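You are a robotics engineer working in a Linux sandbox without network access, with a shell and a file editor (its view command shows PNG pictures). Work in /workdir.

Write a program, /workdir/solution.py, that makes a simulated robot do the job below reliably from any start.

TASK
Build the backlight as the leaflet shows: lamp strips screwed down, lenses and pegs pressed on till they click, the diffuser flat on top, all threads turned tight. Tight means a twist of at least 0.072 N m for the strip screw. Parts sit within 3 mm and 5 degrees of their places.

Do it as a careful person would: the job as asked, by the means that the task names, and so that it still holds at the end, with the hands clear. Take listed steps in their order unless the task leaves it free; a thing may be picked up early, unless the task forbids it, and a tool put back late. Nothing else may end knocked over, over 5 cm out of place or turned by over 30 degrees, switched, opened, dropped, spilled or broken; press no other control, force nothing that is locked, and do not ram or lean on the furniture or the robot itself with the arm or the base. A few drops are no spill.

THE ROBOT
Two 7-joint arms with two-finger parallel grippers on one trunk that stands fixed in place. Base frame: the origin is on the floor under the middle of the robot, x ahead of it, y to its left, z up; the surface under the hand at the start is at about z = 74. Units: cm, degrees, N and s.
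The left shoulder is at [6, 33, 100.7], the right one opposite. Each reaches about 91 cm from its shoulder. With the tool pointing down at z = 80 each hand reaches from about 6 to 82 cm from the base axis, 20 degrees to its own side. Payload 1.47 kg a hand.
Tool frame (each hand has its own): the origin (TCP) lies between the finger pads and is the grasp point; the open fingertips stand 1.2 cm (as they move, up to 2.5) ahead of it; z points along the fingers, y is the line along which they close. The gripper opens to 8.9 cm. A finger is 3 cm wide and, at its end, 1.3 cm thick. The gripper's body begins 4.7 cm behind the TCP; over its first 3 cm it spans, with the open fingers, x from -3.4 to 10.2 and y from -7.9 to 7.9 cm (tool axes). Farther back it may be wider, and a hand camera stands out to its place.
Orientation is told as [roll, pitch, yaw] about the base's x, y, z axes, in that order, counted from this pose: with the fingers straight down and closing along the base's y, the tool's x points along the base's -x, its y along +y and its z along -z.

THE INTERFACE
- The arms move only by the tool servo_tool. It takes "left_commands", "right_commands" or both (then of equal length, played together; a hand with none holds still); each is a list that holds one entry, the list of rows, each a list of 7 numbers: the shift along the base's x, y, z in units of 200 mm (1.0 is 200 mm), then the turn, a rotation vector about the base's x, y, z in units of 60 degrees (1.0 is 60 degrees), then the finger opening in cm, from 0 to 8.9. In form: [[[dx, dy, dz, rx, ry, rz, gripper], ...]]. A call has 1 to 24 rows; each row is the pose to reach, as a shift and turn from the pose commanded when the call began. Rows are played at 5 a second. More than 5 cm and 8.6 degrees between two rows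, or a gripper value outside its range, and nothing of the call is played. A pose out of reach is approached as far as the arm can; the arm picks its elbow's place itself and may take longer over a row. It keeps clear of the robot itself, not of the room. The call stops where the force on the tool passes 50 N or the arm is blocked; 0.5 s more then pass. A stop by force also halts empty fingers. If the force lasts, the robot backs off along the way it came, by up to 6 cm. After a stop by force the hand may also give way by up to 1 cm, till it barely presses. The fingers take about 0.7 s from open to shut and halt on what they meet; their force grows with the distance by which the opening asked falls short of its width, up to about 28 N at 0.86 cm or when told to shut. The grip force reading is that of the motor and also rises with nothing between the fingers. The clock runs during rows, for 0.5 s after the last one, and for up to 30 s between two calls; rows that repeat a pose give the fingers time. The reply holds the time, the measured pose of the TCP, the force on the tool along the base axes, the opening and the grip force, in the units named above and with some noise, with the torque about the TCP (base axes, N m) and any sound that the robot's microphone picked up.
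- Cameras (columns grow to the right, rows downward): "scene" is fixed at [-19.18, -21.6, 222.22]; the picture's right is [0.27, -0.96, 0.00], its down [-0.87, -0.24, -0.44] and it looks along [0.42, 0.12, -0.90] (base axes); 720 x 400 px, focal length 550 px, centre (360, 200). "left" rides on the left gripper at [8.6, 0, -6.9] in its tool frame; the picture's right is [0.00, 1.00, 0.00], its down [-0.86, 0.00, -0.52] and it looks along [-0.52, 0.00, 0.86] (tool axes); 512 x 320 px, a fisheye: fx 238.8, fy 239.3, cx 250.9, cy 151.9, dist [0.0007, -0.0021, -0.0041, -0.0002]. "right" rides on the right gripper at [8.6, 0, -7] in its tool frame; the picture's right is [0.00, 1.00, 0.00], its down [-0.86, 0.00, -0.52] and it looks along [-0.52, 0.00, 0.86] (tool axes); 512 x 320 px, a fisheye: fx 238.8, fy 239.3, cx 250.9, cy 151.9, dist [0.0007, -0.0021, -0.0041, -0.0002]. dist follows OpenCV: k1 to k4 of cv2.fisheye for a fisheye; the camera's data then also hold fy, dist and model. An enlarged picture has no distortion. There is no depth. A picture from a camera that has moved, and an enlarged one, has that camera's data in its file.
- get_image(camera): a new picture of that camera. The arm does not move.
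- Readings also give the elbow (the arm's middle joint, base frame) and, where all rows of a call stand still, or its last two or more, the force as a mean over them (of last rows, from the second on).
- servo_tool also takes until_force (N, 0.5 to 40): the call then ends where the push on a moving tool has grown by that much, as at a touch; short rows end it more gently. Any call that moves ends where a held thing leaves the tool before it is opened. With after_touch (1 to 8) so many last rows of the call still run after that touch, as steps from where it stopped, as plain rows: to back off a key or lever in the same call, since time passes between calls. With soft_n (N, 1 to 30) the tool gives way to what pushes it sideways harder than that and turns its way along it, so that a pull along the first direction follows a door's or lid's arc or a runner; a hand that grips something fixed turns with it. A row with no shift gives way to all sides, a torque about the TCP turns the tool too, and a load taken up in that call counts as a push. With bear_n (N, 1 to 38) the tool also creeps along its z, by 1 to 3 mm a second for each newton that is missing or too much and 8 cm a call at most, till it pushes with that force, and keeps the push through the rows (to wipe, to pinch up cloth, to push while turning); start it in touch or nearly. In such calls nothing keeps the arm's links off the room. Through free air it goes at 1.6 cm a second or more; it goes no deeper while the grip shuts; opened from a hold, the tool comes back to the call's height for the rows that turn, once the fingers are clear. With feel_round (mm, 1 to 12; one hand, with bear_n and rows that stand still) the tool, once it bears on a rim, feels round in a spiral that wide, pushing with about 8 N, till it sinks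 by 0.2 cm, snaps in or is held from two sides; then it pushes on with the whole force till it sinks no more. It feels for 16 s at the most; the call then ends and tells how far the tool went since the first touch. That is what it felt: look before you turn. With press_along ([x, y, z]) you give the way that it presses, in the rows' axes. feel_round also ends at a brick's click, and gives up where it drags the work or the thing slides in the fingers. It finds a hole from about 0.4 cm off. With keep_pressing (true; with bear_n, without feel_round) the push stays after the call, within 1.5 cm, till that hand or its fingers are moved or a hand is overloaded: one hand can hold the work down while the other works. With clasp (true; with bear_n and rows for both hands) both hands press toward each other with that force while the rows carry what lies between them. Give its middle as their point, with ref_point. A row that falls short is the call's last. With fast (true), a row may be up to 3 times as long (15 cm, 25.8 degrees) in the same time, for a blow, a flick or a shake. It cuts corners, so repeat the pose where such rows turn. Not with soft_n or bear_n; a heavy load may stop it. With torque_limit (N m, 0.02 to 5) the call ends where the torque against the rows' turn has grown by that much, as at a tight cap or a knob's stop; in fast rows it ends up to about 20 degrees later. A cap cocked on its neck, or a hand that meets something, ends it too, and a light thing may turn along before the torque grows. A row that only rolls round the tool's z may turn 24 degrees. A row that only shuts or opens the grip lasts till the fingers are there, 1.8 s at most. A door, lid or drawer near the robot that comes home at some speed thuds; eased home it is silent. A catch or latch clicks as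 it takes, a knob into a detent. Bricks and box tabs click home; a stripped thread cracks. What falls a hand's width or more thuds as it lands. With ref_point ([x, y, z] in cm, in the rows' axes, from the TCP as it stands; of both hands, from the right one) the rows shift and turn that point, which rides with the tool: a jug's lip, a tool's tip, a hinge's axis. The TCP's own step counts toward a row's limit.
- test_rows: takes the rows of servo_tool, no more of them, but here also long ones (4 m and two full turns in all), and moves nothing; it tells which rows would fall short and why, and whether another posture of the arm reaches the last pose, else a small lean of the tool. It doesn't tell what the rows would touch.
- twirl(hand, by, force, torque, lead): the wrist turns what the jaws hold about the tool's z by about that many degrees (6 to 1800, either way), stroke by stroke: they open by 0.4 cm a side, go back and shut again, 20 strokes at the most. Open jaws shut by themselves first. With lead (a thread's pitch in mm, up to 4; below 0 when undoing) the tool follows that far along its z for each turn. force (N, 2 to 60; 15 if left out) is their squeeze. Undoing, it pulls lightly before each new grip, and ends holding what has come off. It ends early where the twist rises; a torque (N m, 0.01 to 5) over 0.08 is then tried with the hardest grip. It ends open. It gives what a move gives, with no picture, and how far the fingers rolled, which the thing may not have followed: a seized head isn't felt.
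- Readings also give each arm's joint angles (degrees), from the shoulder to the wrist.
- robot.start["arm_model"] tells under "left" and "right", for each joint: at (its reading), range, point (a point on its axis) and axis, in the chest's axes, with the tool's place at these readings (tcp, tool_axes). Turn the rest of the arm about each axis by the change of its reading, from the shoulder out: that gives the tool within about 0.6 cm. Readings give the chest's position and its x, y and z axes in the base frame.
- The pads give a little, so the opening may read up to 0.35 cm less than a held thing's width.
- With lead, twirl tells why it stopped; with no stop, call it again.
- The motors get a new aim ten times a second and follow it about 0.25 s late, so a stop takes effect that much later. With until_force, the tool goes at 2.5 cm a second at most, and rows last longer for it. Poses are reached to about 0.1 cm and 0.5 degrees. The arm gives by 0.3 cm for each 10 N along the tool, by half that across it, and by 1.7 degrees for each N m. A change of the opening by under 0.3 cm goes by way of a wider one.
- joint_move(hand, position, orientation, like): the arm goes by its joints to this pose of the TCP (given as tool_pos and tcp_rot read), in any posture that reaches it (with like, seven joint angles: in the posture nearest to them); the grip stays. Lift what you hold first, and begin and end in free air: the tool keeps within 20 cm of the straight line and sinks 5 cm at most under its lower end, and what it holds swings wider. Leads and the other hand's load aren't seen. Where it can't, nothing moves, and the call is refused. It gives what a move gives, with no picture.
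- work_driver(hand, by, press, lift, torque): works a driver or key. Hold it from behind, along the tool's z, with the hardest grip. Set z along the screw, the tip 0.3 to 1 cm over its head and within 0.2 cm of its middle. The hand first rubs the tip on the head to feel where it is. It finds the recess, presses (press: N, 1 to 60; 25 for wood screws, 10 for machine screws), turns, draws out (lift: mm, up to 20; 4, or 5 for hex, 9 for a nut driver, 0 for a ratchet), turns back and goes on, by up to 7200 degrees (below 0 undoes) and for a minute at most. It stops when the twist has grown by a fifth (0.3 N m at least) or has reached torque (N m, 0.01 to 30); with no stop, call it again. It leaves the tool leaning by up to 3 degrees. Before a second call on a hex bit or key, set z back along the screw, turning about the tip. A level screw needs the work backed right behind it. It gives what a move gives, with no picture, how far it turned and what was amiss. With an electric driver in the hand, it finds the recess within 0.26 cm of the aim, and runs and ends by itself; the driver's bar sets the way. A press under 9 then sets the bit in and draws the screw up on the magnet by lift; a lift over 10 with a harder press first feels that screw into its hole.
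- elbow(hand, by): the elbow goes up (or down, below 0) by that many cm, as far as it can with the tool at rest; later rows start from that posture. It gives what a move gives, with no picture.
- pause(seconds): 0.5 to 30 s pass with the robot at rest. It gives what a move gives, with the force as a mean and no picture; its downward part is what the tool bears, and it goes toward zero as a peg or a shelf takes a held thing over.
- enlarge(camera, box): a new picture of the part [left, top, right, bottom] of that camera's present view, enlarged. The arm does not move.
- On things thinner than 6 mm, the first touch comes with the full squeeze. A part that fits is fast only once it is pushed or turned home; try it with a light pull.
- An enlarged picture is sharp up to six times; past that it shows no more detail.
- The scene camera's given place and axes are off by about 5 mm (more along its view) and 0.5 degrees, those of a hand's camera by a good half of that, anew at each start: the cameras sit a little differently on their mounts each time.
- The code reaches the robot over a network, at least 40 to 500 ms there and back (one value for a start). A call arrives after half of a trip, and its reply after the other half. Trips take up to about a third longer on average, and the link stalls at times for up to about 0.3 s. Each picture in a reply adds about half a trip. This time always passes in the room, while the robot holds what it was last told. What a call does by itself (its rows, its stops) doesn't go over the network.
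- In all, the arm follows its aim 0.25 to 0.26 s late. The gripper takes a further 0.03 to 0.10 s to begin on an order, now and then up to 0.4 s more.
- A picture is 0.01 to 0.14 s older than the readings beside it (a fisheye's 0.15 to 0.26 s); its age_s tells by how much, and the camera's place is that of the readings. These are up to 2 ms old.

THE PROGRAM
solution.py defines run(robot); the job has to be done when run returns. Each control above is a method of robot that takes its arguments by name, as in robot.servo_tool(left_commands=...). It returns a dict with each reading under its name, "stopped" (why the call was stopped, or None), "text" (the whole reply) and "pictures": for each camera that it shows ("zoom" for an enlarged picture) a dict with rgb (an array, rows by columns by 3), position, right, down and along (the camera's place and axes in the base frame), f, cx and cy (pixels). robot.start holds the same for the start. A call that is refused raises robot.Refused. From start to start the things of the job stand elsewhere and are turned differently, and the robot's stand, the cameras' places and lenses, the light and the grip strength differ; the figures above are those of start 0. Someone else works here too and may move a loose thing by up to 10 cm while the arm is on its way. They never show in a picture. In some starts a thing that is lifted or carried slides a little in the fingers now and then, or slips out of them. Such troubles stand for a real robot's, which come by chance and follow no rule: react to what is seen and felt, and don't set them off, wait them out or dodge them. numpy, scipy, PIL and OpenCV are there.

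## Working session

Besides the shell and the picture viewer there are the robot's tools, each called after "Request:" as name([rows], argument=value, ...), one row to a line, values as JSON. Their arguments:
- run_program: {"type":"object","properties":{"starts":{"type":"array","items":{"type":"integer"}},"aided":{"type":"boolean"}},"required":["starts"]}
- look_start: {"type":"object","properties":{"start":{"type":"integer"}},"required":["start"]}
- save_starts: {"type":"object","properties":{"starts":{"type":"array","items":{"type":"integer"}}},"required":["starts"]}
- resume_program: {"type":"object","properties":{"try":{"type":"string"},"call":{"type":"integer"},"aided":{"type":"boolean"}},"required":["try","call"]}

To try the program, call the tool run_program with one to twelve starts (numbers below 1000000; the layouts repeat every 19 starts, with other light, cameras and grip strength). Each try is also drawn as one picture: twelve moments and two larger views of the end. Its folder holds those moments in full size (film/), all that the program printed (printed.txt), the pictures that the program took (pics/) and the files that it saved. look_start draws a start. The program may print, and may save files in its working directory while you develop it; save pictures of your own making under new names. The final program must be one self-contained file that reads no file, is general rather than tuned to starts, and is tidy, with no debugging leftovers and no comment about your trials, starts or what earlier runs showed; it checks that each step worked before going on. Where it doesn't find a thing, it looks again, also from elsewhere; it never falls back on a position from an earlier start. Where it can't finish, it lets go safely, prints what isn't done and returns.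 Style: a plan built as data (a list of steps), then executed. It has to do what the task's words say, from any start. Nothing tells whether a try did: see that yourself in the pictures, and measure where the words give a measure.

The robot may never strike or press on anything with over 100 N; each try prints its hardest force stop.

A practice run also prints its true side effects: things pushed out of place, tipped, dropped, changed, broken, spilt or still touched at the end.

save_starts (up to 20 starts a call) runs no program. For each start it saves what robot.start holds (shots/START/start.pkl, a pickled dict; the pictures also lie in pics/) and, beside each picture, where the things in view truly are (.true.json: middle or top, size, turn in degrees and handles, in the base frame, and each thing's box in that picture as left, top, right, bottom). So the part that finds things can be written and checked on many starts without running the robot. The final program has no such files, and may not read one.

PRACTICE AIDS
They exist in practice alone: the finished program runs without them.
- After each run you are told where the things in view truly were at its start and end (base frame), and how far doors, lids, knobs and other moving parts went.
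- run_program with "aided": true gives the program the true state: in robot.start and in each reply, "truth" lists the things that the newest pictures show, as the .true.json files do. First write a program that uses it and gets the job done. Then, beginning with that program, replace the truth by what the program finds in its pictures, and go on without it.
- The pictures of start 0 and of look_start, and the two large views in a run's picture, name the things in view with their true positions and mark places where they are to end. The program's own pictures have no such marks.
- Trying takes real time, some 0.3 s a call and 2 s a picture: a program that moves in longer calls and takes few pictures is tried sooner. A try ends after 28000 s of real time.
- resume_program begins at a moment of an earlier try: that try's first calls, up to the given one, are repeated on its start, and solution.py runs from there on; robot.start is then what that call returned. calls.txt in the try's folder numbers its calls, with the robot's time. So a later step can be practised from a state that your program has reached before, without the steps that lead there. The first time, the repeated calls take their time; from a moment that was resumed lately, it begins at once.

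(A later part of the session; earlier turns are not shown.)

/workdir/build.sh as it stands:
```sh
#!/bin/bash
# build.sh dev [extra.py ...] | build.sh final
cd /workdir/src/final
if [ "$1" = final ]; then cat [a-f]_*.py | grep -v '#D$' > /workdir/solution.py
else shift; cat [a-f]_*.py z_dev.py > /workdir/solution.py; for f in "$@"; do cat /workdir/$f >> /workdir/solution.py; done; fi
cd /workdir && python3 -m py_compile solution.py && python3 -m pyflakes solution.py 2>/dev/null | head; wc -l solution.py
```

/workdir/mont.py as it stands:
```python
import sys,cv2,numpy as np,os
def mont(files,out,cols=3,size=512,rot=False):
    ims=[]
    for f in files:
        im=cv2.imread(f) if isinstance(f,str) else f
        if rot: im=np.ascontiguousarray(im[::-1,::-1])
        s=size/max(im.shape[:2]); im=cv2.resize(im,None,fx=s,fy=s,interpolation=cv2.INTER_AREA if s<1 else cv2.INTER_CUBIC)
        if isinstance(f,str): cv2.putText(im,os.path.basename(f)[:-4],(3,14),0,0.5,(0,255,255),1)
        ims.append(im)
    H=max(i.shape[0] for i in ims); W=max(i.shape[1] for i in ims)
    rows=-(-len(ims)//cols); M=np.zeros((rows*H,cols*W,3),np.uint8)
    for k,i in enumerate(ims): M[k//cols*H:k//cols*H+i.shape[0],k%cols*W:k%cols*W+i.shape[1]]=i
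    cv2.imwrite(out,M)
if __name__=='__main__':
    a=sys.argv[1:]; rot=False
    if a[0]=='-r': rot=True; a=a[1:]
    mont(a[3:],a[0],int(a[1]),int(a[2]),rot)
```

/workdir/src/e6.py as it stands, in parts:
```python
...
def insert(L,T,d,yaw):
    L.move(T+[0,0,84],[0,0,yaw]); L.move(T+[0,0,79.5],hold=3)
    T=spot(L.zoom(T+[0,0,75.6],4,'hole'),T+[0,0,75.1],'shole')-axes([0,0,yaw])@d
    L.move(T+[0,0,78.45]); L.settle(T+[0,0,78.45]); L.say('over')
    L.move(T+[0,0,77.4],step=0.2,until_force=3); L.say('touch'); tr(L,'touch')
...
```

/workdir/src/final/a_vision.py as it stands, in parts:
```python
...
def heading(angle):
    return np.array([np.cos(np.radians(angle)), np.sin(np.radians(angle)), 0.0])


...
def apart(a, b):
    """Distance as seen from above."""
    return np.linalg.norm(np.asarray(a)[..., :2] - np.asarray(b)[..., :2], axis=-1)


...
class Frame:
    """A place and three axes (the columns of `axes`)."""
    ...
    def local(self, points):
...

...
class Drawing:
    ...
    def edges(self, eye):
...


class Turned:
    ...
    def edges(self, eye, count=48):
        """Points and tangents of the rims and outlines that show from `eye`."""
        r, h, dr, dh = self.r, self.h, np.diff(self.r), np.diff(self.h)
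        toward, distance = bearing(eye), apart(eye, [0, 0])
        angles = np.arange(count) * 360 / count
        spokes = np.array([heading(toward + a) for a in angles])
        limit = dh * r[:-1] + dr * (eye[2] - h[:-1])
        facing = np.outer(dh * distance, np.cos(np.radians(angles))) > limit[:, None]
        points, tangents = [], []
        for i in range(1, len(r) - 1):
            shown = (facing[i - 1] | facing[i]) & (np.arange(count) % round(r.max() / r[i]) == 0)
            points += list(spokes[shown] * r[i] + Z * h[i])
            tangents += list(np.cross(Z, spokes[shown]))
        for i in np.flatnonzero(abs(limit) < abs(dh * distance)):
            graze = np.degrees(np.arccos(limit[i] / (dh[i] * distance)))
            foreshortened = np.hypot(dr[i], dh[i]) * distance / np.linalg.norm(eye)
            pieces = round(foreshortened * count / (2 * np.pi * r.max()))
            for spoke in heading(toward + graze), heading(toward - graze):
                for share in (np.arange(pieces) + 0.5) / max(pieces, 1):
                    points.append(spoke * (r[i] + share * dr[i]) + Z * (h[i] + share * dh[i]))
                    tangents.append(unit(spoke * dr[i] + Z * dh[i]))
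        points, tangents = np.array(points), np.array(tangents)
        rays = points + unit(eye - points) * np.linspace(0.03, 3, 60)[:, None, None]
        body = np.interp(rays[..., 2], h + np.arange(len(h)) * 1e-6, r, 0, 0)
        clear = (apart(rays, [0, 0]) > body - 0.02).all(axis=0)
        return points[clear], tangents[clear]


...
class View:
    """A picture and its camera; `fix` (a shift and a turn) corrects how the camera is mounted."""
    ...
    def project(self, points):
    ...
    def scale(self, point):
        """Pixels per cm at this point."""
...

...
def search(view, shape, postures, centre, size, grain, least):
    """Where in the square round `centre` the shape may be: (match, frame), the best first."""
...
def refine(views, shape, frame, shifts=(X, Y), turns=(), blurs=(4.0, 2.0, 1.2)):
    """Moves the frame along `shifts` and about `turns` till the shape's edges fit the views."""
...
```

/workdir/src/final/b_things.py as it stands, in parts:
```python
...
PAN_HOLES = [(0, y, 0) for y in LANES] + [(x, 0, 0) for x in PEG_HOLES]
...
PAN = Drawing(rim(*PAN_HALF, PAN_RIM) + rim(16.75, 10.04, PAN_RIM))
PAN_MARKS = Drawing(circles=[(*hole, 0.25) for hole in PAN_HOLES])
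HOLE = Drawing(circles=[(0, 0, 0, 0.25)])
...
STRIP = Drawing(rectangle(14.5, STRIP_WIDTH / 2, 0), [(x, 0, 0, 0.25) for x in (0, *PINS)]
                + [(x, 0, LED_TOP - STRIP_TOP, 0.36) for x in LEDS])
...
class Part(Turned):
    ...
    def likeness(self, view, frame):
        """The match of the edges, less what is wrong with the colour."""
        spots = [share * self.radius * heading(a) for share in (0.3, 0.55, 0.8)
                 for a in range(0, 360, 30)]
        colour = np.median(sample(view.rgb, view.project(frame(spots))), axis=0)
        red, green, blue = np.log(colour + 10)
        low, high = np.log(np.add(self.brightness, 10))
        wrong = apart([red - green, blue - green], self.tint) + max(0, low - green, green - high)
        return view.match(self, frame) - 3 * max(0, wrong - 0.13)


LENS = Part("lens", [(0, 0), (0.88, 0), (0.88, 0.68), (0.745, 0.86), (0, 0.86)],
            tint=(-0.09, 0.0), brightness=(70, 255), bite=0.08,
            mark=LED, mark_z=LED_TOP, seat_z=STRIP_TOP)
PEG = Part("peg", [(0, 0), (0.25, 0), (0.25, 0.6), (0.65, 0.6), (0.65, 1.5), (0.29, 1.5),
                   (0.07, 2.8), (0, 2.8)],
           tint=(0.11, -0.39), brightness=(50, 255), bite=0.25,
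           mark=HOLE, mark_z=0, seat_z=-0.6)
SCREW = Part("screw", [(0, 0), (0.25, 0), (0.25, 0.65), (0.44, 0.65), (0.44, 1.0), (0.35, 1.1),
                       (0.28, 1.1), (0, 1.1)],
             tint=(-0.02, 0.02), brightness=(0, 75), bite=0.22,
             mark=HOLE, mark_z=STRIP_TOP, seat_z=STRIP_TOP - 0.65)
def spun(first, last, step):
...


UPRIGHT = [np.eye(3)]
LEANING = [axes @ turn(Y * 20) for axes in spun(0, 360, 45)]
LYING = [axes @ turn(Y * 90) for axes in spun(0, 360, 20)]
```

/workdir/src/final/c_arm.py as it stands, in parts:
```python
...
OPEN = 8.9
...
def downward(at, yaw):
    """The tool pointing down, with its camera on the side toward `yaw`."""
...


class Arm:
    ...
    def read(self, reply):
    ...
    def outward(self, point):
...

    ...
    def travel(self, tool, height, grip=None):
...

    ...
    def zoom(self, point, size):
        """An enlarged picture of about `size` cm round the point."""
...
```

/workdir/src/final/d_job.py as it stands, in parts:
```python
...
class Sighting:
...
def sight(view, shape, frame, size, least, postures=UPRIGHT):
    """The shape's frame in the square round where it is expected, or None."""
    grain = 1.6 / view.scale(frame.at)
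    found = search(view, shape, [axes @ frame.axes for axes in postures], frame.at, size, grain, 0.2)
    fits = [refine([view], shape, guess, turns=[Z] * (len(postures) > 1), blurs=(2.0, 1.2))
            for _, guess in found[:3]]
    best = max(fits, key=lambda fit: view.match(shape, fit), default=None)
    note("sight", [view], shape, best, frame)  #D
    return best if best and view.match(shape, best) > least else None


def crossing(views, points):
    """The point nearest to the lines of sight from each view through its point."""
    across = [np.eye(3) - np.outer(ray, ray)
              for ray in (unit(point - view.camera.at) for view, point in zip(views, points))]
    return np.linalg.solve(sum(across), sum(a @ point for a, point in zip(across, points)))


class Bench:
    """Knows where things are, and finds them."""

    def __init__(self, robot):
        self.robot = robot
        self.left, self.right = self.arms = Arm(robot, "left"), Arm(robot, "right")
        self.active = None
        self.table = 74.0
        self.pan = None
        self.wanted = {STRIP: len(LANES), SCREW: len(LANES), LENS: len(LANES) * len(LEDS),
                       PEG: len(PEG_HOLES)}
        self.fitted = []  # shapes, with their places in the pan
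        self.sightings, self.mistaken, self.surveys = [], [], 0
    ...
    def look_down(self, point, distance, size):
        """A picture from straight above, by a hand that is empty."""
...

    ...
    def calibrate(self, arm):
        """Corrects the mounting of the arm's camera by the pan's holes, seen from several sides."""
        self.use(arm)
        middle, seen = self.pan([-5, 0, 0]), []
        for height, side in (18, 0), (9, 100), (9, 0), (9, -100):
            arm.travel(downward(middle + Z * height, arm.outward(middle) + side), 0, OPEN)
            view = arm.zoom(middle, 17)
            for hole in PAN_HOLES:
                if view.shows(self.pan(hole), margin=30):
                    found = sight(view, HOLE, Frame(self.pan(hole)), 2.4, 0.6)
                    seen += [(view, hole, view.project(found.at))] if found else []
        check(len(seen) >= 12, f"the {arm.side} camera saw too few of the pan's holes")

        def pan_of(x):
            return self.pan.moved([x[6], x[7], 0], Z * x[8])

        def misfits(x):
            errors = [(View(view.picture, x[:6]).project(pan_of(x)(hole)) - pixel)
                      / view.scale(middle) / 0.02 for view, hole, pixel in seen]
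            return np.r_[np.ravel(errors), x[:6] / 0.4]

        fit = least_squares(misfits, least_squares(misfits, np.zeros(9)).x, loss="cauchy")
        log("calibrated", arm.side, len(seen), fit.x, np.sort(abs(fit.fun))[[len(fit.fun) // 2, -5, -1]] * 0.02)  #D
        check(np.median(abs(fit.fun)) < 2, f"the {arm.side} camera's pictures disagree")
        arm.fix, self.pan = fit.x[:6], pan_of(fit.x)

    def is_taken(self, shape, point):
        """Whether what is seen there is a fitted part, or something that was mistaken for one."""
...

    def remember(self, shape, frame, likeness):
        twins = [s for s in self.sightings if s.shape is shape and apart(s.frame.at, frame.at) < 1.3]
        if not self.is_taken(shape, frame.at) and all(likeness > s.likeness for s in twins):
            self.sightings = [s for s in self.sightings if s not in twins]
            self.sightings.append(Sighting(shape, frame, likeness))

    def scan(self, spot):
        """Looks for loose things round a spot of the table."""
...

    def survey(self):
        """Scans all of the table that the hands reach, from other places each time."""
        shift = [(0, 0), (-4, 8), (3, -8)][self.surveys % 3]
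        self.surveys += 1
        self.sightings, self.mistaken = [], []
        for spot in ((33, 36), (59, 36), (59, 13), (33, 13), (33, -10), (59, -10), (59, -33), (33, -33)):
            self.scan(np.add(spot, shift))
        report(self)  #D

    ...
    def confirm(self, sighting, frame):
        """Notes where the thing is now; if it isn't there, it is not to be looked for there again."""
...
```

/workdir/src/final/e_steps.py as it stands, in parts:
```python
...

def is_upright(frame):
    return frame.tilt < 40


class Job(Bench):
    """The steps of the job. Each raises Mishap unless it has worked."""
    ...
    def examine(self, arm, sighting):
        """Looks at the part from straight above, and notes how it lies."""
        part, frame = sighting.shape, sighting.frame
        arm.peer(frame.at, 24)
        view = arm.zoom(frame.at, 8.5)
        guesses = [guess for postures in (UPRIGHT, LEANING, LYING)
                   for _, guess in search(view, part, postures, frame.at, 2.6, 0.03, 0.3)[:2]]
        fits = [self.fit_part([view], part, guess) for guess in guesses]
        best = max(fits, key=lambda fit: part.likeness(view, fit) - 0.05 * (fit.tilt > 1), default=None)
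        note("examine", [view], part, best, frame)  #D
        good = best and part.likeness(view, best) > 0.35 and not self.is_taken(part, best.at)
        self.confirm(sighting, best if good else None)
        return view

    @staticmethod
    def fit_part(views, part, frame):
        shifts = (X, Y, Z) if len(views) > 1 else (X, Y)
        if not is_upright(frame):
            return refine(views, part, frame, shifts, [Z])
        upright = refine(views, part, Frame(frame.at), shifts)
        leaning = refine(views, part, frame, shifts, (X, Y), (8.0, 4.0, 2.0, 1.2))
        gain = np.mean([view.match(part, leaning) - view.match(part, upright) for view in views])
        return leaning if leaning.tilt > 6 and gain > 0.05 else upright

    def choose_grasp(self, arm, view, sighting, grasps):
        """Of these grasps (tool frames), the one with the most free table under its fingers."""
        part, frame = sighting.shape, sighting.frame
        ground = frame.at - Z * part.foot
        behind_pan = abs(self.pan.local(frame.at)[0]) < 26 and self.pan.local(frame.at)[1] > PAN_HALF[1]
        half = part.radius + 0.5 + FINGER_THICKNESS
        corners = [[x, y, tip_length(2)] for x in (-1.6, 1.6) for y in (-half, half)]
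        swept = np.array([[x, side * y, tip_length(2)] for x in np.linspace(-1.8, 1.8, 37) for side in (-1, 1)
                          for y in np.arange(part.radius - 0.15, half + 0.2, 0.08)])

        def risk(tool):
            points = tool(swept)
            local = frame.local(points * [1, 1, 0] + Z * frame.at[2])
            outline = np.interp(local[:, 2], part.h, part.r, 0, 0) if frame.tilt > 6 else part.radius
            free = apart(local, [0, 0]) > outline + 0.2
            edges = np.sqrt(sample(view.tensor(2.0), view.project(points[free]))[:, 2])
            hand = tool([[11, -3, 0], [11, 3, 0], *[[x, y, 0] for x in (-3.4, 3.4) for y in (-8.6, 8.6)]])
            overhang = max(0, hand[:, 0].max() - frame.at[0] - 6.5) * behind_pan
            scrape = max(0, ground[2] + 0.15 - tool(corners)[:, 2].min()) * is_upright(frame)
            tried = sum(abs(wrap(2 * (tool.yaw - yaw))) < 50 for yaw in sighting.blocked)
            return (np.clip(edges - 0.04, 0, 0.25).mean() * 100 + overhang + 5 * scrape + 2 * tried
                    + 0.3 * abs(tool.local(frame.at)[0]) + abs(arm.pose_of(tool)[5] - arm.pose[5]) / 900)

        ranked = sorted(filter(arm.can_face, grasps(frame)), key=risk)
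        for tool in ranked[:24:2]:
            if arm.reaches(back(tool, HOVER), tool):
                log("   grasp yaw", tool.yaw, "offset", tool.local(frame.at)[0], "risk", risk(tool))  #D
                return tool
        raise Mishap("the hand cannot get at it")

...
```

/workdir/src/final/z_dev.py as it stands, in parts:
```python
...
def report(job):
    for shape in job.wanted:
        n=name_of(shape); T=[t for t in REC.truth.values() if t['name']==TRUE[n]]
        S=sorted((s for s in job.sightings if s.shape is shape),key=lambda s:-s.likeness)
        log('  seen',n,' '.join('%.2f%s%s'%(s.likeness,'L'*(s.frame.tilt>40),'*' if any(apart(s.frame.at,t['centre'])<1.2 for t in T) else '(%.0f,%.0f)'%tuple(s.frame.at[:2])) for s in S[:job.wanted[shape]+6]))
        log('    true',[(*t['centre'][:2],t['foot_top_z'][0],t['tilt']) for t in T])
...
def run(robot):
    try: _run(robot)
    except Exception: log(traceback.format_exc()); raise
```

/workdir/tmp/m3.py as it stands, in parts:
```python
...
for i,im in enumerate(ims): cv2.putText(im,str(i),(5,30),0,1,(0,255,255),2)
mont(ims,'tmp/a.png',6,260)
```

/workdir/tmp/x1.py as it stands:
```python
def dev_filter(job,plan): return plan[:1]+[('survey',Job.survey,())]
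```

```bash
cd /workdir && sed -i "s/'L'\*(s.frame.tilt>40)/'L'*int(s.frame.tilt>40)/" src/final/z_dev.py && sed -i 's/    except Exception: log(traceback.format_exc()); raise/    except Exception: log(traceback.format_exc()); print("CRASH")/' src/final/z_dev.py; wc -l src/final/*; for k in 4 11; do grep -v "^ *File\|~~\|\^\^" runs/016_start$k/out.txt | cut -c1-200 | head -52; done
```

```text
  274 src/final/a_vision.py
   76 src/final/b_things.py
  182 src/final/c_arm.py
  185 src/final/d_job.py
  291 src/final/e_steps.py
   43 src/final/f_run.py
   66 src/final/z_dev.py
 1117 total
== find the pan and set the cameras right ()
   pan PAN [3] [0.79] [42.6, -5.99, 74.88] y-90.1 t0 TRUE [42.3, -6.0] [74.0, 78.0] -90.0 0
   sight PAN_MARKS [4] [0.67] [42.54, -5.92, 74.88] y-90.0 t0 d [-0.06, 0.07, 0.0] TRUE [42.3, -6.0] [74.0, 78.0] -90.0 0
   > l {'until_force': 3} [42.45, -5.89, 77.35, -0.2, -0.1, -46.9] F [0.1, 0.0, -0.1] w 0.03 STOP
floor 74.92
   sight HOLE [5] [0.96] [46.99, -6.28, 74.92] y0.0 t0 d [-0.05, -0.36, 0.0]
   sight HOLE [5] [0.99] [37.85, -6.29, 74.92] y0.0 t0 d [-0.19, -0.37, 0.0]
   sight HOLE [5] [0.99] [42.44, 6.38, 74.92] y0.0 t0 d [-0.1, -0.2, 0.0]
   sight HOLE [5] [0.99] [42.43, -1.72, 74.92] y0.0 t0 d [-0.11, -0.3, 0.0]
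   sight HOLE [5] [0.97] [42.42, -10.86, 74.92] y0.0 t0 d [-0.12, -0.44, 0.0]
   sight HOLE [6] [0.98] [46.98, -6.04, 74.92] y0.0 t0 d [-0.06, -0.12, 0.0]
   sight HOLE [6] [0.97] [37.76, -6.01, 74.92] y0.0 t0 d [-0.28, -0.1, 0.0]
   sight HOLE [6] [0.99] [42.37, 6.79, 74.92] y0.0 t0 d [-0.17, 0.21, 0.0]
   sight HOLE [6] [0.99] [42.37, -1.41, 74.92] y0.0 t0 d [-0.17, 0.01, 0.0]
   sight HOLE [6] [0.96] [42.36, -10.64, 74.92] y0.0 t0 d [-0.18, -0.22, 0.0]
   sight HOLE [7] [0.95] [47.0, -6.23, 74.92] y0.0 t0 d [-0.04, -0.31, 0.0]
   sight HOLE [7] [0.99] [37.78, -6.24, 74.92] y0.0 t0 d [-0.26, -0.32, 0.0]
   sight HOLE [7] [0.98] [42.41, 6.52, 74.92] y0.0 t0 d [-0.13, -0.06, 0.0]
   sight HOLE [7] [0.99] [42.4, -1.63, 74.92] y0.0 t0 d [-0.14, -0.21, 0.0]
   sight HOLE [7] [0.99] [42.39, -10.85, 74.92] y0.0 t0 d [-0.15, -0.43, 0.0]
   sight HOLE [8] [0.98] [46.78, -6.23, 74.92] y0.0 t0 d [-0.26, -0.31, 0.0]
   sight HOLE [8] [0.91] [37.58, -6.23, 74.92] y0.0 t0 d [-0.46, -0.31, 0.0]
   sight HOLE [8] [0.97] [42.19, 6.58, 74.92] y0.0 t0 d [-0.35, 0.0, 0.0]
   sight HOLE [8] [0.99] [42.18, -1.63, 74.92] y0.0 t0 d [-0.36, -0.21, 0.0]
calibrated left 19 [0.1, 0.07, 0.49, -0.09, -0.3, -0.15, -0.24, -0.1, 0.01] [0.0, 0.01, 0.02]
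   sight HOLE [9] [0.98] [46.76, -6.61, 74.92] y0.0 t0 d [-0.04, -0.59, 0.0]
   sight HOLE [9] [0.98] [37.6, -6.62, 74.92] y0.0 t0 d [-0.19, -0.6, 0.0]
   sight HOLE [9] [0.98] [42.18, 6.09, 74.92] y0.0 t0 d [-0.11, -0.39, 0.0]
   sight HOLE [9] [0.99] [42.18, -2.04, 74.92] y0.0 t0 d [-0.12, -0.52, 0.0]
   sight HOLE [9] [0.98] [42.18, -11.19, 74.92] y0.0 t0 d [-0.11, -0.67, 0.0]
   sight HOLE [10] [0.98] [47.53, -6.33, 74.92] y0.0 t0 d [0.73, -0.31, 0.0]
   sight HOLE [10] [0.98] [38.27, -6.33, 74.92] y0.0 t0 d [0.48, -0.31, 0.0]
   sight HOLE [10] [0.98] [42.88, 6.52, 74.92] y0.0 t0 d [0.58, 0.04, 0.0]
   sight HOLE [10] [0.98] [42.89, -1.7, 74.92] y0.0 t0 d [0.6, -0.18, 0.0]
   sight HOLE [10] [0.97] [42.9, -10.96, 74.92] y0.0 t0 d [0.6, -0.44, 0.0]
   sight HOLE [11] [0.98] [46.76, -6.69, 74.92] y0.0 t0 d [-0.04, -0.67, 0.0]
   sight HOLE [11] [0.97] [37.51, -6.69, 74.92] y0.0 t0 d [-0.28, -0.67, 0.0]
   sight HOLE [11] [0.98] [42.14, 6.14, 74.92] y0.0 t0 d [-0.15, -0.34, 0.0]
   sight HOLE [11] [0.99] [42.14, -2.06, 74.92] y0.0 t0 d [-0.16, -0.54, 0.0]
   sight HOLE [11] [0.96] [42.14, -11.32, 74.92] y0.0 t0 d [-0.16, -0.8, 0.0]
   sight HOLE [12] [0.95] [46.51, -5.87, 74.92] y0.0 t0 d [-0.29, 0.15, 0.0]
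   sight HOLE [12] [0.99] [37.27, -5.88, 74.92] y0.0 t0 d [-0.52, 0.14, 0.0]
   sight HOLE [12] [0.97] [41.88, 6.95, 74.92] y0.0 t0 d [-0.42, 0.47, 0.0]
   sight HOLE [12] [0.98] [41.89, -1.26, 74.92] y0.0 t0 d [-0.41, 0.26, 0.0]
   sight HOLE [12] [0.97] [41.89, -10.49, 74.92] y0.0 t0 d [-0.4, 0.03, 0.0]
calibrated right 20 [-0.21, -0.4, 0.21, 0.15, -0.05, 0.03, 0.05, -0.03, -0.03] [0.01, 0.01, 0.02]
-- done; call 29 t 83.3 rt 106
== survey ()
Traceback (most recent call last):
== find the pan and set the cameras right ()
   pan PAN [3] [0.77] [42.43, -25.89, 74.88] y-90.5 t0 TRUE [42.3, -26.0] [74.0, 78.0] -90.0 0
   sight PAN_MARKS [4] [0.8] [42.44, -25.74, 74.88] y-90.3 t0 d [0.01, 0.14, 0.0] TRUE [42.3, -26.0] [74.0, 78.0] -90.0 0
   > r {'until_force': 3} [42.48, -25.84, 77.33, -0.2, -0.2, 11.3] F [-0.4, -0.1, 0.8] w 0.0 STOP
floor 74.9
   sight HOLE [5] [0.98] [46.77, -26.04, 74.9] y0.0 t0 d [-0.17, -0.27, 0.0]
   sight HOLE [5] [0.98] [37.83, -26.01, 74.9] y0.0 t0 d [-0.11, -0.29, 0.0]
   sight HOLE [5] [0.99] [42.33, -13.59, 74.9] y0.0 t0 d [-0.17, -0.35, 0.0]
   sight HOLE [5] [0.99] [42.31, -21.55, 74.9] y0.0 t0 d [-0.15, -0.31, 0.0]
   sight HOLE [5] [0.99] [42.29, -30.49, 74.9] y0.0 t0 d [-0.13, -0.25, 0.0]
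   sight HOLE [6] [0.97] [46.67, -25.93, 74.9] y0.0 t0 d [-0.27, -0.17, 0.0]
   sight HOLE [6] [0.98] [37.76, -25.9, 74.9] y0.0 t0 d [-0.18, -0.18, 0.0]
   sight HOLE [6] [0.98] [42.26, -13.54, 74.9] y0.0 t0 d [-0.24, -0.29, 0.0]
   sight HOLE [6] [0.98] [42.24, -21.46, 74.9] y0.0 t0 d [-0.23, -0.22, 0.0]
   sight HOLE [6] [0.96] [42.2, -30.36, 74.9] y0.0 t0 d [-0.22, -0.12, 0.0]
   sight HOLE [7] [0.99] [46.79, -25.98, 74.9] y0.0 t0 d [-0.15, -0.22, 0.0]
   sight HOLE [7] [0.97] [37.88, -25.95, 74.9] y0.0 t0 d [-0.06, -0.23, 0.0]
   sight HOLE [7] [0.99] [42.36, -13.58, 74.9] y0.0 t0 d [-0.14, -0.34, 0.0]
   sight HOLE [7] [0.99] [42.35, -21.51, 74.9] y0.0 t0 d [-0.12, -0.27, 0.0]
   sight HOLE [7] [0.98] [42.33, -30.42, 74.9] y0.0 t0 d [-0.09, -0.17, 0.0]
   sight HOLE [8] [0.94] [46.69, -26.08, 74.9] y0.0 t0 d [-0.25, -0.31, 0.0]
   sight HOLE [8] [0.99] [37.77, -26.05, 74.9] y0.0 t0 d [-0.17, -0.33, 0.0]
   sight HOLE [8] [0.98] [42.27, -13.67, 74.9] y0.0 t0 d [-0.23, -0.43, 0.0]
   sight HOLE [8] [0.99] [42.24, -21.6, 74.9] y0.0 t0 d [-0.22, -0.36, 0.0]
calibrated right 19 [0.01, 0.07, -0.13, -0.03, -0.09, 0.01, -0.2, -0.29, 0.07] [0.0, 0.01, 0.02]
   sight HOLE [9] [0.98] [46.82, -25.68, 74.9] y0.0 t0 d [0.09, 0.37, 0.0]
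   sight HOLE [9] [0.98] [37.84, -25.67, 74.9] y0.0 t0 d [0.11, 0.35, 0.0]
   sight HOLE [9] [0.99] [42.36, -13.22, 74.9] y0.0 t0 d [0.08, 0.32, 0.0]
   sight HOLE [9] [0.98] [42.35, -21.19, 74.9] y0.0 t0 d [0.1, 0.34, 0.0]
   sight HOLE [9] [0.93] [42.33, -30.16, 74.9] y0.0 t0 d [0.11, 0.37, 0.0]
   sight HOLE [10] [0.98] [46.49, -25.93, 74.9] y0.0 t0 d [-0.25, 0.12, 0.0]
   sight HOLE [10] [0.98] [37.53, -25.9, 74.9] y0.0 t0 d [-0.2, 0.12, 0.0]
   sight HOLE [10] [0.99] [42.06, -13.47, 74.9] y0.0 t0 d [-0.22, 0.06, 0.0]
   sight HOLE [10] [0.99] [42.03, -21.42, 74.9] y0.0 t0 d [-0.22, 0.11, 0.0]
   sight HOLE [10] [0.98] [42.0, -30.43, 74.9] y0.0 t0 d [-0.22, 0.11, 0.0]
   sight HOLE [11] [0.98] [46.85, -25.66, 74.9] y0.0 t0 d [0.11, 0.39, 0.0]
   sight HOLE [11] [0.99] [37.89, -25.64, 74.9] y0.0 t0 d [0.16, 0.38, 0.0]
   sight HOLE [11] [0.98] [42.41, -13.24, 74.9] y0.0 t0 d [0.13, 0.29, 0.0]
   sight HOLE [11] [0.99] [42.39, -21.18, 74.9] y0.0 t0 d [0.14, 0.35, 0.0]
   sight HOLE [11] [0.97] [42.36, -30.13, 74.9] y0.0 t0 d [0.14, 0.41, 0.0]
   sight HOLE [12] [0.98] [46.94, -26.07, 74.9] y0.0 t0 d [0.21, -0.02, 0.0]
   sight HOLE [12] [0.95] [38.04, -26.05, 74.9] y0.0 t0 d [0.3, -0.04, 0.0]
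   sight HOLE [12] [0.97] [42.56, -13.62, 74.9] y0.0 t0 d [0.28, -0.08, 0.0]
   sight HOLE [12] [0.98] [42.52, -21.6, 74.9] y0.0 t0 d [0.26, -0.07, 0.0]
calibrated left 19 [0.28, -0.14, -0.19, 0.02, -0.17, -0.2, 0.07, 0.08, 0.2] [0.01, 0.02, 0.04]
-- done; call 29 t 70.0 rt 91
== survey ()
Traceback (most recent call last):
```

```bash
cd /workdir && cat > dv.py <<'E'
import sys,pickle,glob,time,os; sys.path.insert(0,'/workdir')
for _f in sorted(glob.glob('/workdir/src/final/[a-e]_*.py')): exec(compile(open(_f).read(),_f,'exec'))
from mont import mont
def log(*a): pass
def note(*a): pass
def bgr(view,g=0.6): return np.ascontiguousarray((255*(view.rgb/255)**g).astype(np.uint8)[...,::-1])
def draw(view,shape,frame,im=None,col=(0,0,255),g=0.6):
    im=bgr(view,g) if im is None else im
    P,_=shape.edges(frame.local(view.camera.at))
    for u,v in view.project(frame(P)):
        if abs(u)<2000 and abs(v)<2000: cv2.circle(im,(int(u*16),int(v*16)),18,col,-1,cv2.LINE_AA,4)
    return im
def loadall(f):
    out=[]
    if not os.path.exists(f): return out
    with open(f,'rb') as h:
        while True:
            try: out.append(pickle.load(h))
            except Exception: return out
def rundir(run): return glob.glob(f'/workdir/runs/{run}')[0] if '_' in run else run
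class Pics:
    def __init__(s,run): s.d={p['id']:p for p in loadall(rundir(run)+'/pics.pkl')}; s.fits=loadall(rundir(run)+'/fits.pkl')
    def __getitem__(s,i):
        p=dict(s.d[i]); p['rgb']=cv2.imdecode(p['rgb'],1); return View(p,p['fix'] if np.ndim(p['fix']) else np.zeros(6))
def shape_of(n): return globals()[n.upper()]
E
cat > show.py <<'E'
# show.py RUN cols size ids... : pictures with the fits drawn
from dv import *
P=Pics(sys.argv[1]); ims=[]
ids=[]
for a in sys.argv[4:]: ids+=list(range(int(a.split('-')[0]),int(a.split('-')[1])+1)) if '-' in a else [int(a)]
for i in ids:
    v=P[i]; im=bgr(v); tag=''
    F=[f for f in P.fits if i in f[2]]
    if F and not os.environ.get('RAW'):
        f=[f for f in F if f[2][-1]==i] or F
        f=f[-1]; draw(v,shape_of(f[1]),Frame(f[3],f[4]),im); tag=f[0]
    cv2.putText(im,f'{i} {tag}',(4,22),0,.8,(0,255,255),2); ims.append(im)
mont(ims,'tmp/a.png',int(sys.argv[2]),int(sys.argv[3]))
E
python3 - <<'E'
from dv import *
for run in('016_start4','016_start11'):
    P=Pics(run); B=Bench.__new__(Bench); B.table=74.03; B.wanted={STRIP:2,SCREW:2,LENS:8,PEG:4}; B.fitted=[];B.sightings=[];B.mistaken=[]
    class A:
        def margin(s,p): return 1 if p[0]>19 else -1
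    B.left=B.right=A(); t0=time.time(); T={}
    for i,spot in zip(range(13,21),((33, 36), (59, 36), (59, 13), (33, 13), (33, -10), (59, -10), (59, -33), (33, -33))):
        B.look_down=lambda *a:P[i]; B.scan(np.array(spot))
        for t in P.d[i]['truth']: T[t['name'],tuple(t['centre'])]=t
    print(run,time.time()-t0)
    for shape,n in((STRIP,'lamp strip'),(SCREW,'strip screw'),(LENS,'lamp lens'),(PEG,'support peg')):
        tt=[t for t in T.values() if t['name']==n]
        S=sorted((s for s in B.sightings if s.shape is shape),key=lambda s:-s.likeness)
        print(n,len(tt),len(S),' '.join('%.2f%s%s'%(s.likeness,'L'*int(s.frame.tilt>40),'*' if any(apart(s.frame.at,t['centre'])<1.2 for t in tt) else '(%.0f,%.0f)'%tuple(s.frame.at[:2])) for s in S[:B.wanted[shape]+7]))
E
```

```text
016_start4 180.04495453834534
lamp strip 2 5 0.67* 0.65* 0.45(53,-10) 0.44(53,-9) 0.41(53,-7)
strip screw 2 18 0.79* 0.75(57,27) 0.74(57,23) 0.70(53,23) 0.70(49,27) 0.69(49,23) 0.67(52,37) 0.66* 0.66(53,27)
lamp lens 8 53 0.95* 0.95* 0.95* 0.95* 0.93* 0.92* 0.90* 0.88* 0.54(68,22) 0.54L(32,-23) 0.51L(32,10) 0.50L(74,38) 0.50L(33,-1) 0.50L(31,-21) 0.50L(33,-10)
support peg 4 6 0.85* 0.82* 0.81* 0.77* 0.42(36,28) 0.41(55,36)
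016_start11 184.36546421051025
lamp strip 2 8 0.64* 0.62* 0.45(53,-28) 0.43(53,-30) 0.42(48,12) 0.41(58,12) 0.41(53,-25) 0.41(53,-32)
strip screw 2 22 0.75(57,4) 0.74(57,8) 0.72* 0.70(53,4) 0.69(49,4) 0.66(53,8) 0.64(51,31) 0.64(49,8) 0.61*
lamp lens 8 52 0.98* 0.98* 0.97* 0.96* 0.96* 0.96* 0.95* 0.93* 0.58L(32,-10) 0.54L(33,-18) 0.53L(33,-16) 0.53(68,2) 0.53L(33,-20) 0.53L(33,-12) 0.53L(33,-14)
support peg 3 5 0.83* 0.83* 0.82(56,19) 0.60* 0.41(59,-9)
```

```bash
cd /workdir && python3 - <<'E'
import re
def sub(f,a,b,cnt=1):
    p='src/final/'+f; s=open(p).read(); assert a in s,(f,a); open(p,'w').write(s.replace(a,b,cnt))
def between(f,a,b,new):
    p='src/final/'+f; s=open(p).read(); i=s.index(a); j=s.index(b,i); open(p,'w').write(s[:i]+new+s[j:])
open('ed.py','w').write('''def sub(f,a,b,cnt=1):
    p='/workdir/src/final/'+f; s=open(p).read(); assert a in s,(f,a); open(p,'w').write(s.replace(a,b,cnt))
def between(f,a,b,new):
    p='/workdir/src/final/'+f; s=open(p).read(); i=s.index(a); j=s.index(b,i); open(p,'w').write(s[:i]+new+s[j:])
''')
sub('a_vision.py','''    return np.array([np.cos(np.radians(angle)), np.sin(np.radians(angle)), 0.0])''','''    angle = np.radians(angle)
    return np.stack([np.cos(angle), np.sin(angle), 0 * angle], axis=-1)''')
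sub('a_vision.py','spokes = np.array([heading(toward + a) for a in angles])','spokes = heading(toward + angles)')
sub('b_things.py','''        spots = [share * self.radius * heading(a) for share in (0.3, 0.55, 0.8)
                 for a in range(0, 360, 30)]
''','''        spots = self.radius * np.linspace(0.3, 0.85, 36)[:, None] * heading(np.arange(36) * 50)
''')
between('d_job.py','    def remember(self','    def survey(self','''    def is_known(self, shape, point):
        return self.is_taken(shape, point) or any(
            s.shape is shape and apart(s.frame.at, point) < 1.3 for s in self.sightings)

    def scan(self, spot):
        """Looks for loose things round a spot of the table, and more closely at what may be one."""
        spot = np.r_[spot[:2], self.table]
        view = self.look_down(spot, 32, 27)
        if self.wanted[STRIP]:
            for match, frame in search(view, STRIP, spun(0, 360, 2), spot + Z * 1.7, 26, 0.2, 0.5):
                if not self.is_known(STRIP, frame.at):
                    self.sightings.append(Sighting(STRIP, frame, match))
        for part in filter(self.wanted.get, (SCREW, LENS, PEG)):
            tiles = [spot + [x, y, 0.2 + part.foot] for x in (-10, 0, 10) for y in (-10, 0, 10)]
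            hits = [(part.likeness(view, frame) - doubt, frame.at) for tile in tiles
                    for postures, doubt, count in ((UPRIGHT, 0, 9), (LYING[::2], 0.15, 3))
                    for _, frame in search(view, part, postures, tile, 10.2, 0.06, 0.45)[:count]]
            looked = []
            for likeness, at in sorted(hits, key=lambda hit: -hit[0]):
                fresh = not self.is_known(part, at) and all(apart(at, other) > 1.3 for other in looked)
                if likeness > 0.45 and fresh and len(looked) < 12 and at[0] > self.NEAR_EDGE:
                    looked.append(at)
                    log("   cand", part.name, likeness, at)  #D
                    close = self.active.zoom(at, 10)
                    frame = identify(close, part, at)
                    if frame and not self.is_known(part, frame.at):
                        self.sightings.append(Sighting(part, frame, part.likeness(close, frame)))

''')
sub('d_job.py','''    """Knows where things are, and finds them."""
''','''    """Knows where things are, and finds them."""

    NEAR_EDGE = 17  # the robot's own stand reaches about this far ahead
''')
sub('d_job.py','''def crossing(''','''def fit_part(views, part, frame):
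    """Refines a part's frame; it is taken as upright unless leaning fits clearly better."""
    shifts = (X, Y, Z) if len(views) > 1 else (X, Y)
    if not is_upright(frame):
        return refine(views, part, frame, shifts, [Z])
    upright = refine(views, part, Frame(frame.at), shifts)
    leaning = refine(views, part, frame, shifts, (X, Y), (6.0, 3.0, 1.5))
    gain = np.mean([view.match(part, leaning) - view.match(part, upright) for view in views])
    return leaning if leaning.tilt > 6 and gain > 0.08 else upright


def identify(view, part, point):
    """The frame of such a part near the point, however it lies, or None."""
    guesses = [guess for postures in (UPRIGHT, LEANING, LYING)
               for _, guess in search(view, part, postures, point, 2.6, 0.035, 0.3)[:1]]
    fits = [fit_part([view], part, guess) for guess in guesses]
    best = max(fits, key=lambda fit: part.likeness(view, fit) - 0.05 * (fit.tilt > 1), default=None)
    note("identify", [view], part, best)  #D
    return best if best and part.likeness(view, best) > 0.35 else None


def is_upright(frame):
    return frame.tilt < 40


def crossing(''')
sub('e_steps.py','''def is_upright(frame):
    return frame.tilt < 40


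''','')
between('e_steps.py','        guesses = [guess for postures in (UPRIGHT, LEANING','    def choose_grasp','''        found = identify(view, part, frame.at)
        self.confirm(sighting, found if found and not self.is_taken(part, found.at) else None)
        return view

''')
sub('e_steps.py','self.fit_part(','fit_part(')
between('d_job.py','        middle, seen = self.pan([-5','            for hole in PAN_HOLES','''        seen = []
        for along, height, side in (-4, 18, 0), (-1, 9, 0), (-6, 9, 100), (-11, 9, 0), (-6, 9, -100):
            middle = self.pan([along, 0, 0])
            arm.travel(downward(middle + Z * height, arm.outward(middle) + side), 0, OPEN)
            view = arm.zoom(middle, 17)
''')
sub('d_job.py','/ view.scale(middle) / 0.02','/ view.scale(self.pan(hole)) / 0.02')
sub('d_job.py','''    note("sight", [view], shape, best, frame)  #D''','''    note("sight", [view], shape, best, frame) if size != 2.4 else None  #D''')
E
./build.sh dev tmp/x1.py
```

```text
1133 solution.py
```

Request:
run_program(starts=[2,7,12,14], aided=true)

```text
start 2: the program ran to its end; ended at 272 s after 98 calls; force stops 0; side effects: none; picture: runs/017_start2/film.png
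truly, at the start (base frame, cm): backlight pan middle [39.0, -15.4, 76.0], turned -95.0 degrees; diffuser plate middle [40.8, -48.0, 77.1], turned -180.0 degrees; lamp strip middle [39.8, 25.7, 76.1], turned 0.0 degrees; lamp strip middle [39.8, 22.3, 76.1], turned 0.0 degrees; strip screw middle [37.6, 12.1, 74.9], turned -92.0 degrees; lamp lens middle [34.6, 29.5, 74.4], turned 29.0 degrees; lamp lens middle [21.9, 2.2, 74.4], turned 93.0 degrees; lamp lens middle [56.7, 10.0, 74.4], turned 69.0 degrees; lamp lens middle [54.8, -6.3, 74.4], turned 103.0 degrees; lamp lens middle [23.2, -1.9, 74.4], turned -164.0 degrees; lamp lens middle [47.5, 31.0, 74.4], turned -47.0 degrees; lamp lens middle [48.0, 19.9, 74.8], turned -157.0 degrees; lamp lens middle [55.4, -19.2, 74.4], turned 132.0 degrees; support peg middle [57.5, 23.9, 75.4], turned -76.0 degrees; support peg middle [22.2, 21.9, 75.4], turned -60.0 degrees; support peg middle [57.8, 1.2, 75.4], turned -152.0 degrees
truly, at the end (base frame, cm): backlight pan middle [39.0, -15.4, 76.0], turned -95.0 degrees; diffuser plate middle [40.8, -48.0, 77.1], turned -180.0 degrees; lamp strip middle [39.8, 25.7, 76.1], turned 0.0 degrees; lamp strip middle [39.8, 22.3, 76.1], turned 0.0 degrees; lamp lens middle [34.6, 29.5, 74.4], turned 29.0 degrees; lamp lens middle [21.9, 2.2, 74.4], turned 93.0 degrees; lamp lens middle [56.7, 10.0, 74.4], turned 69.0 degrees; lamp lens middle [54.8, -6.3, 74.4], turned 103.0 degrees; lamp lens middle [23.2, -1.9, 74.4], turned -164.0 degrees; lamp lens middle [47.5, 31.0, 74.4], turned -47.0 degrees; lamp lens middle [48.0, 19.9, 74.8], turned -157.0 degrees; lamp lens middle [55.4, -19.2, 74.4], turned 132.0 degrees; support peg middle [57.5, 23.9, 75.4], turned -76.0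 degrees; support peg middle [22.2, 21.9, 75.4], turned -60.0 degrees; support peg middle [57.8, 1.2, 75.4], turned -152.0 degrees; support peg middle [57.8, 14.6, 74.6], turned 64.0 degrees

start 7: the program ran to its end; ended at 292 s after 107 calls; force stops 0; side effects: none; picture: runs/017_start7/film.png
truly, at the start (base frame, cm): backlight pan middle [42.1, -14.8, 76.0], turned -90.0 degrees; diffuser plate middle [42.3, -48.8, 77.1], turned 169.0 degrees; lamp strip middle [44.8, 25.7, 76.1], turned 0.0 degrees; lamp strip middle [44.8, 22.3, 76.1], turned 0.0 degrees; lamp lens middle [27.1, 24.0, 74.4], turned -79.0 degrees; lamp lens middle [60.1, -1.7, 74.4], turned -90.0 degrees; lamp lens middle [27.3, 8.0, 74.4], turned 72.0 degrees; lamp lens middle [51.2, 30.7, 74.4], turned 159.0 degrees; lamp lens middle [31.1, 10.4, 74.8], turned -92.0 degrees; lamp lens middle [33.5, 29.5, 74.4], turned 32.0 degrees; lamp lens middle [60.6, -21.7, 74.4], turned -64.0 degrees; lamp lens middle [60.9, -7.8, 74.4], turned 42.0 degrees; support peg middle [32.3, 16.6, 75.8], turned 71.0 degrees; support peg middle [27.2, -10.1, 75.4], turned -7.0 degrees; support peg middle [39.6, 17.8, 75.8], turned -112.0 degrees; support peg middle [27.1, -5.4, 75.4], turned 157.0 degrees
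truly, at the end (base frame, cm): backlight pan middle [42.1, -14.8, 76.0], turned -90.0 degrees; diffuser plate middle [42.3, -48.8, 77.1], turned 169.0 degrees; lamp strip middle [44.8, 25.7, 76.1], turned 0.0 degrees; lamp strip middle [44.8, 22.3, 76.1], turned 0.0 degrees; lamp lens middle [27.1, 24.0, 74.4], turned -79.0 degrees; lamp lens middle [60.1, -1.7, 74.4], turned -90.0 degrees; lamp lens middle [27.3, 8.0, 74.4], turned 72.0 degrees; lamp lens middle [51.2, 30.7, 74.4], turned 159.0 degrees; lamp lens middle [31.1, 10.4, 74.8], turned -92.0 degrees; lamp lens middle [33.5, 29.5, 74.4], turned 32.0 degrees; lamp lens middle [60.6, -21.7, 74.4], turned -64.0 degrees; lamp lens middle [60.9, -7.8, 74.4], turned 42.0 degrees; support peg middle [32.3, 16.6, 75.8], turned 71.0 degrees; support peg middle [27.2, -10.1, 75.4], turned -7.0 degrees; support peg middle [39.6, 17.8, 75.8], turned -112.0 degrees; support peg middle [27.1, -5.4, 75.4], turned 157.0 degrees

start 12: the program ran to its end; ended at 288 s after 95 calls; force stops 0; side effects: none; picture: runs/017_start12/film.png
truly, at the start (base frame, cm): backlight pan middle [38.2, -15.7, 76.0], turned -87.0 degrees; diffuser plate middle [38.0, -47.1, 77.1], turned -180.0 degrees; lamp strip middle [39.8, 25.7, 76.1], turned 0.0 degrees; lamp strip middle [39.8, 22.3, 76.1], turned 0.0 degrees; strip screw middle [34.6, 12.1, 74.9], turned 6.0 degrees; lamp lens middle [33.7, 17.8, 74.8], turned -80.0 degrees; lamp lens middle [33.7, 30.0, 74.4], turned -111.0 degrees; lamp lens middle [28.6, 29.5, 74.4], turned -86.0 degrees; lamp lens middle [60.2, 12.2, 75.2], turned 180.0 degrees; lamp lens middle [27.3, 13.5, 74.8], turned 90.0 degrees; lamp lens middle [46.9, 30.7,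 74.4], turned 59.0 degrees; lamp lens middle [56.6, -3.0, 74.4], turned 25.0 degrees; lamp lens middle [22.1, 14.1, 74.4], turned 11.0 degrees; support peg middle [30.3, 16.5, 75.8], turned 146.0 degrees; support peg middle [52.6, -16.4, 75.4], turned -80.0 degrees; support peg middle [60.4, 20.1, 75.8], turned -140.0 degrees
truly, at the end (base frame, cm): backlight pan middle [38.2, -15.7, 76.0], turned -87.0 degrees; diffuser plate middle [38.0, -47.1, 77.1], turned -180.0 degrees; lamp strip middle [39.8, 25.7, 76.1], turned 0.0 degrees; lamp strip middle [39.8, 22.3, 76.1], turned 0.0 degrees; lamp lens middle [33.7, 17.8, 74.8], turned -80.0 degrees; lamp lens middle [33.7, 30.0, 74.4], turned -111.0 degrees; lamp lens middle [28.6, 29.5, 74.4], turned -86.0 degrees; lamp lens middle [60.2, 12.2, 75.2], turned 180.0 degrees; lamp lens middle [27.3, 13.5, 74.8], turned 90.0 degrees; lamp lens middle [46.9, 30.7, 74.4], turned 59.0 degrees; lamp lens middle [56.6, -3.0, 74.4], turned 25.0 degrees; lamp lens middle [22.1, 14.1, 74.4], turned 11.0 degrees; support peg middle [30.3, 16.5, 75.8], turned 146.0 degrees; support peg middle [52.6, -16.4, 75.4], turned -80.0 degrees; support peg middle [60.4, 20.1, 75.8], turned -140.0 degrees; support peg middle [27.0, 9.0, 75.8], turned -121.0 degrees

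start 14: the program ran to its end; ended at 284 s after 96 calls; force stops 0; side effects: none; picture: runs/017_start14/film.png
truly, at the start (base frame, cm): backlight pan middle [40.2, -22.0, 76.0], turned -86.0 degrees; diffuser plate middle [45.8, -53.0, 77.1], turned -180.0 degrees; lamp strip middle [44.8, 20.7, 76.1], turned 0.0 degrees; lamp strip middle [44.8, 17.3, 76.1], turned 0.0 degrees; strip screw middle [41.9, 26.3, 74.5], turned -164.0 degrees; lamp lens middle [45.6, 25.3, 74.4], turned -122.0 degrees; lamp lens middle [37.3, 24.6, 74.4], turned -166.0 degrees; lamp lens middle [44.9, 14.3, 74.8], turned -25.0 degrees; lamp lens middle [56.5, -3.5, 74.4], turned 122.0 degrees; lamp lens middle [32.9, 13.7, 74.8], turned -133.0 degrees; lamp lens middle [58.8, 23.7, 74.4], turned -101.0 degrees; lamp lens middle [46.3, 8.4, 74.8], turned 8.0 degrees; lamp lens middle [32.3, 1.4, 74.8], turned -101.0 degrees; support peg middle [62.4, 13.2, 74.6], turned 89.0 degrees; support peg middle [55.9, -23.9, 75.4], turned 0.0 degrees; support peg middle [59.8, -19.3, 75.4], turned 170.0 degrees
truly, at the end (base frame, cm): backlight pan middle [40.2, -22.0, 76.0], turned -86.0 degrees; diffuser plate middle [45.8, -53.0, 77.1], turned -180.0 degrees; lamp strip middle [44.8, 20.7, 76.1], turned 0.0 degrees; lamp strip middle [44.8, 17.3, 76.1], turned 0.0 degrees; strip screw middle [41.9, 26.3, 74.5], turned -164.0 degrees; lamp lens middle [45.6, 25.3, 74.4], turned -122.0 degrees; lamp lens middle [37.3, 24.6, 74.4], turned -166.0 degrees; lamp lens middle [44.9, 14.3, 74.8], turned -25.0 degrees; lamp lens middle [56.5, -3.5, 74.4], turned 122.0 degrees; lamp lens middle [32.9, 13.7, 74.8], turned -133.0 degrees; lamp lens middle [58.8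, 23.7, 74.4], turned -101.0 degrees; lamp lens middle [46.3, 8.4, 74.8], turned 8.0 degrees; lamp lens middle [32.3, 1.4, 74.8], turned -101.0 degrees; support peg middle [62.4, 13.2, 74.6], turned 89.0 degrees; support peg middle [55.9, -23.9, 75.4], turned 0.0 degrees; support peg middle [59.8, -19.3, 75.4], turned 170.0 degrees
```

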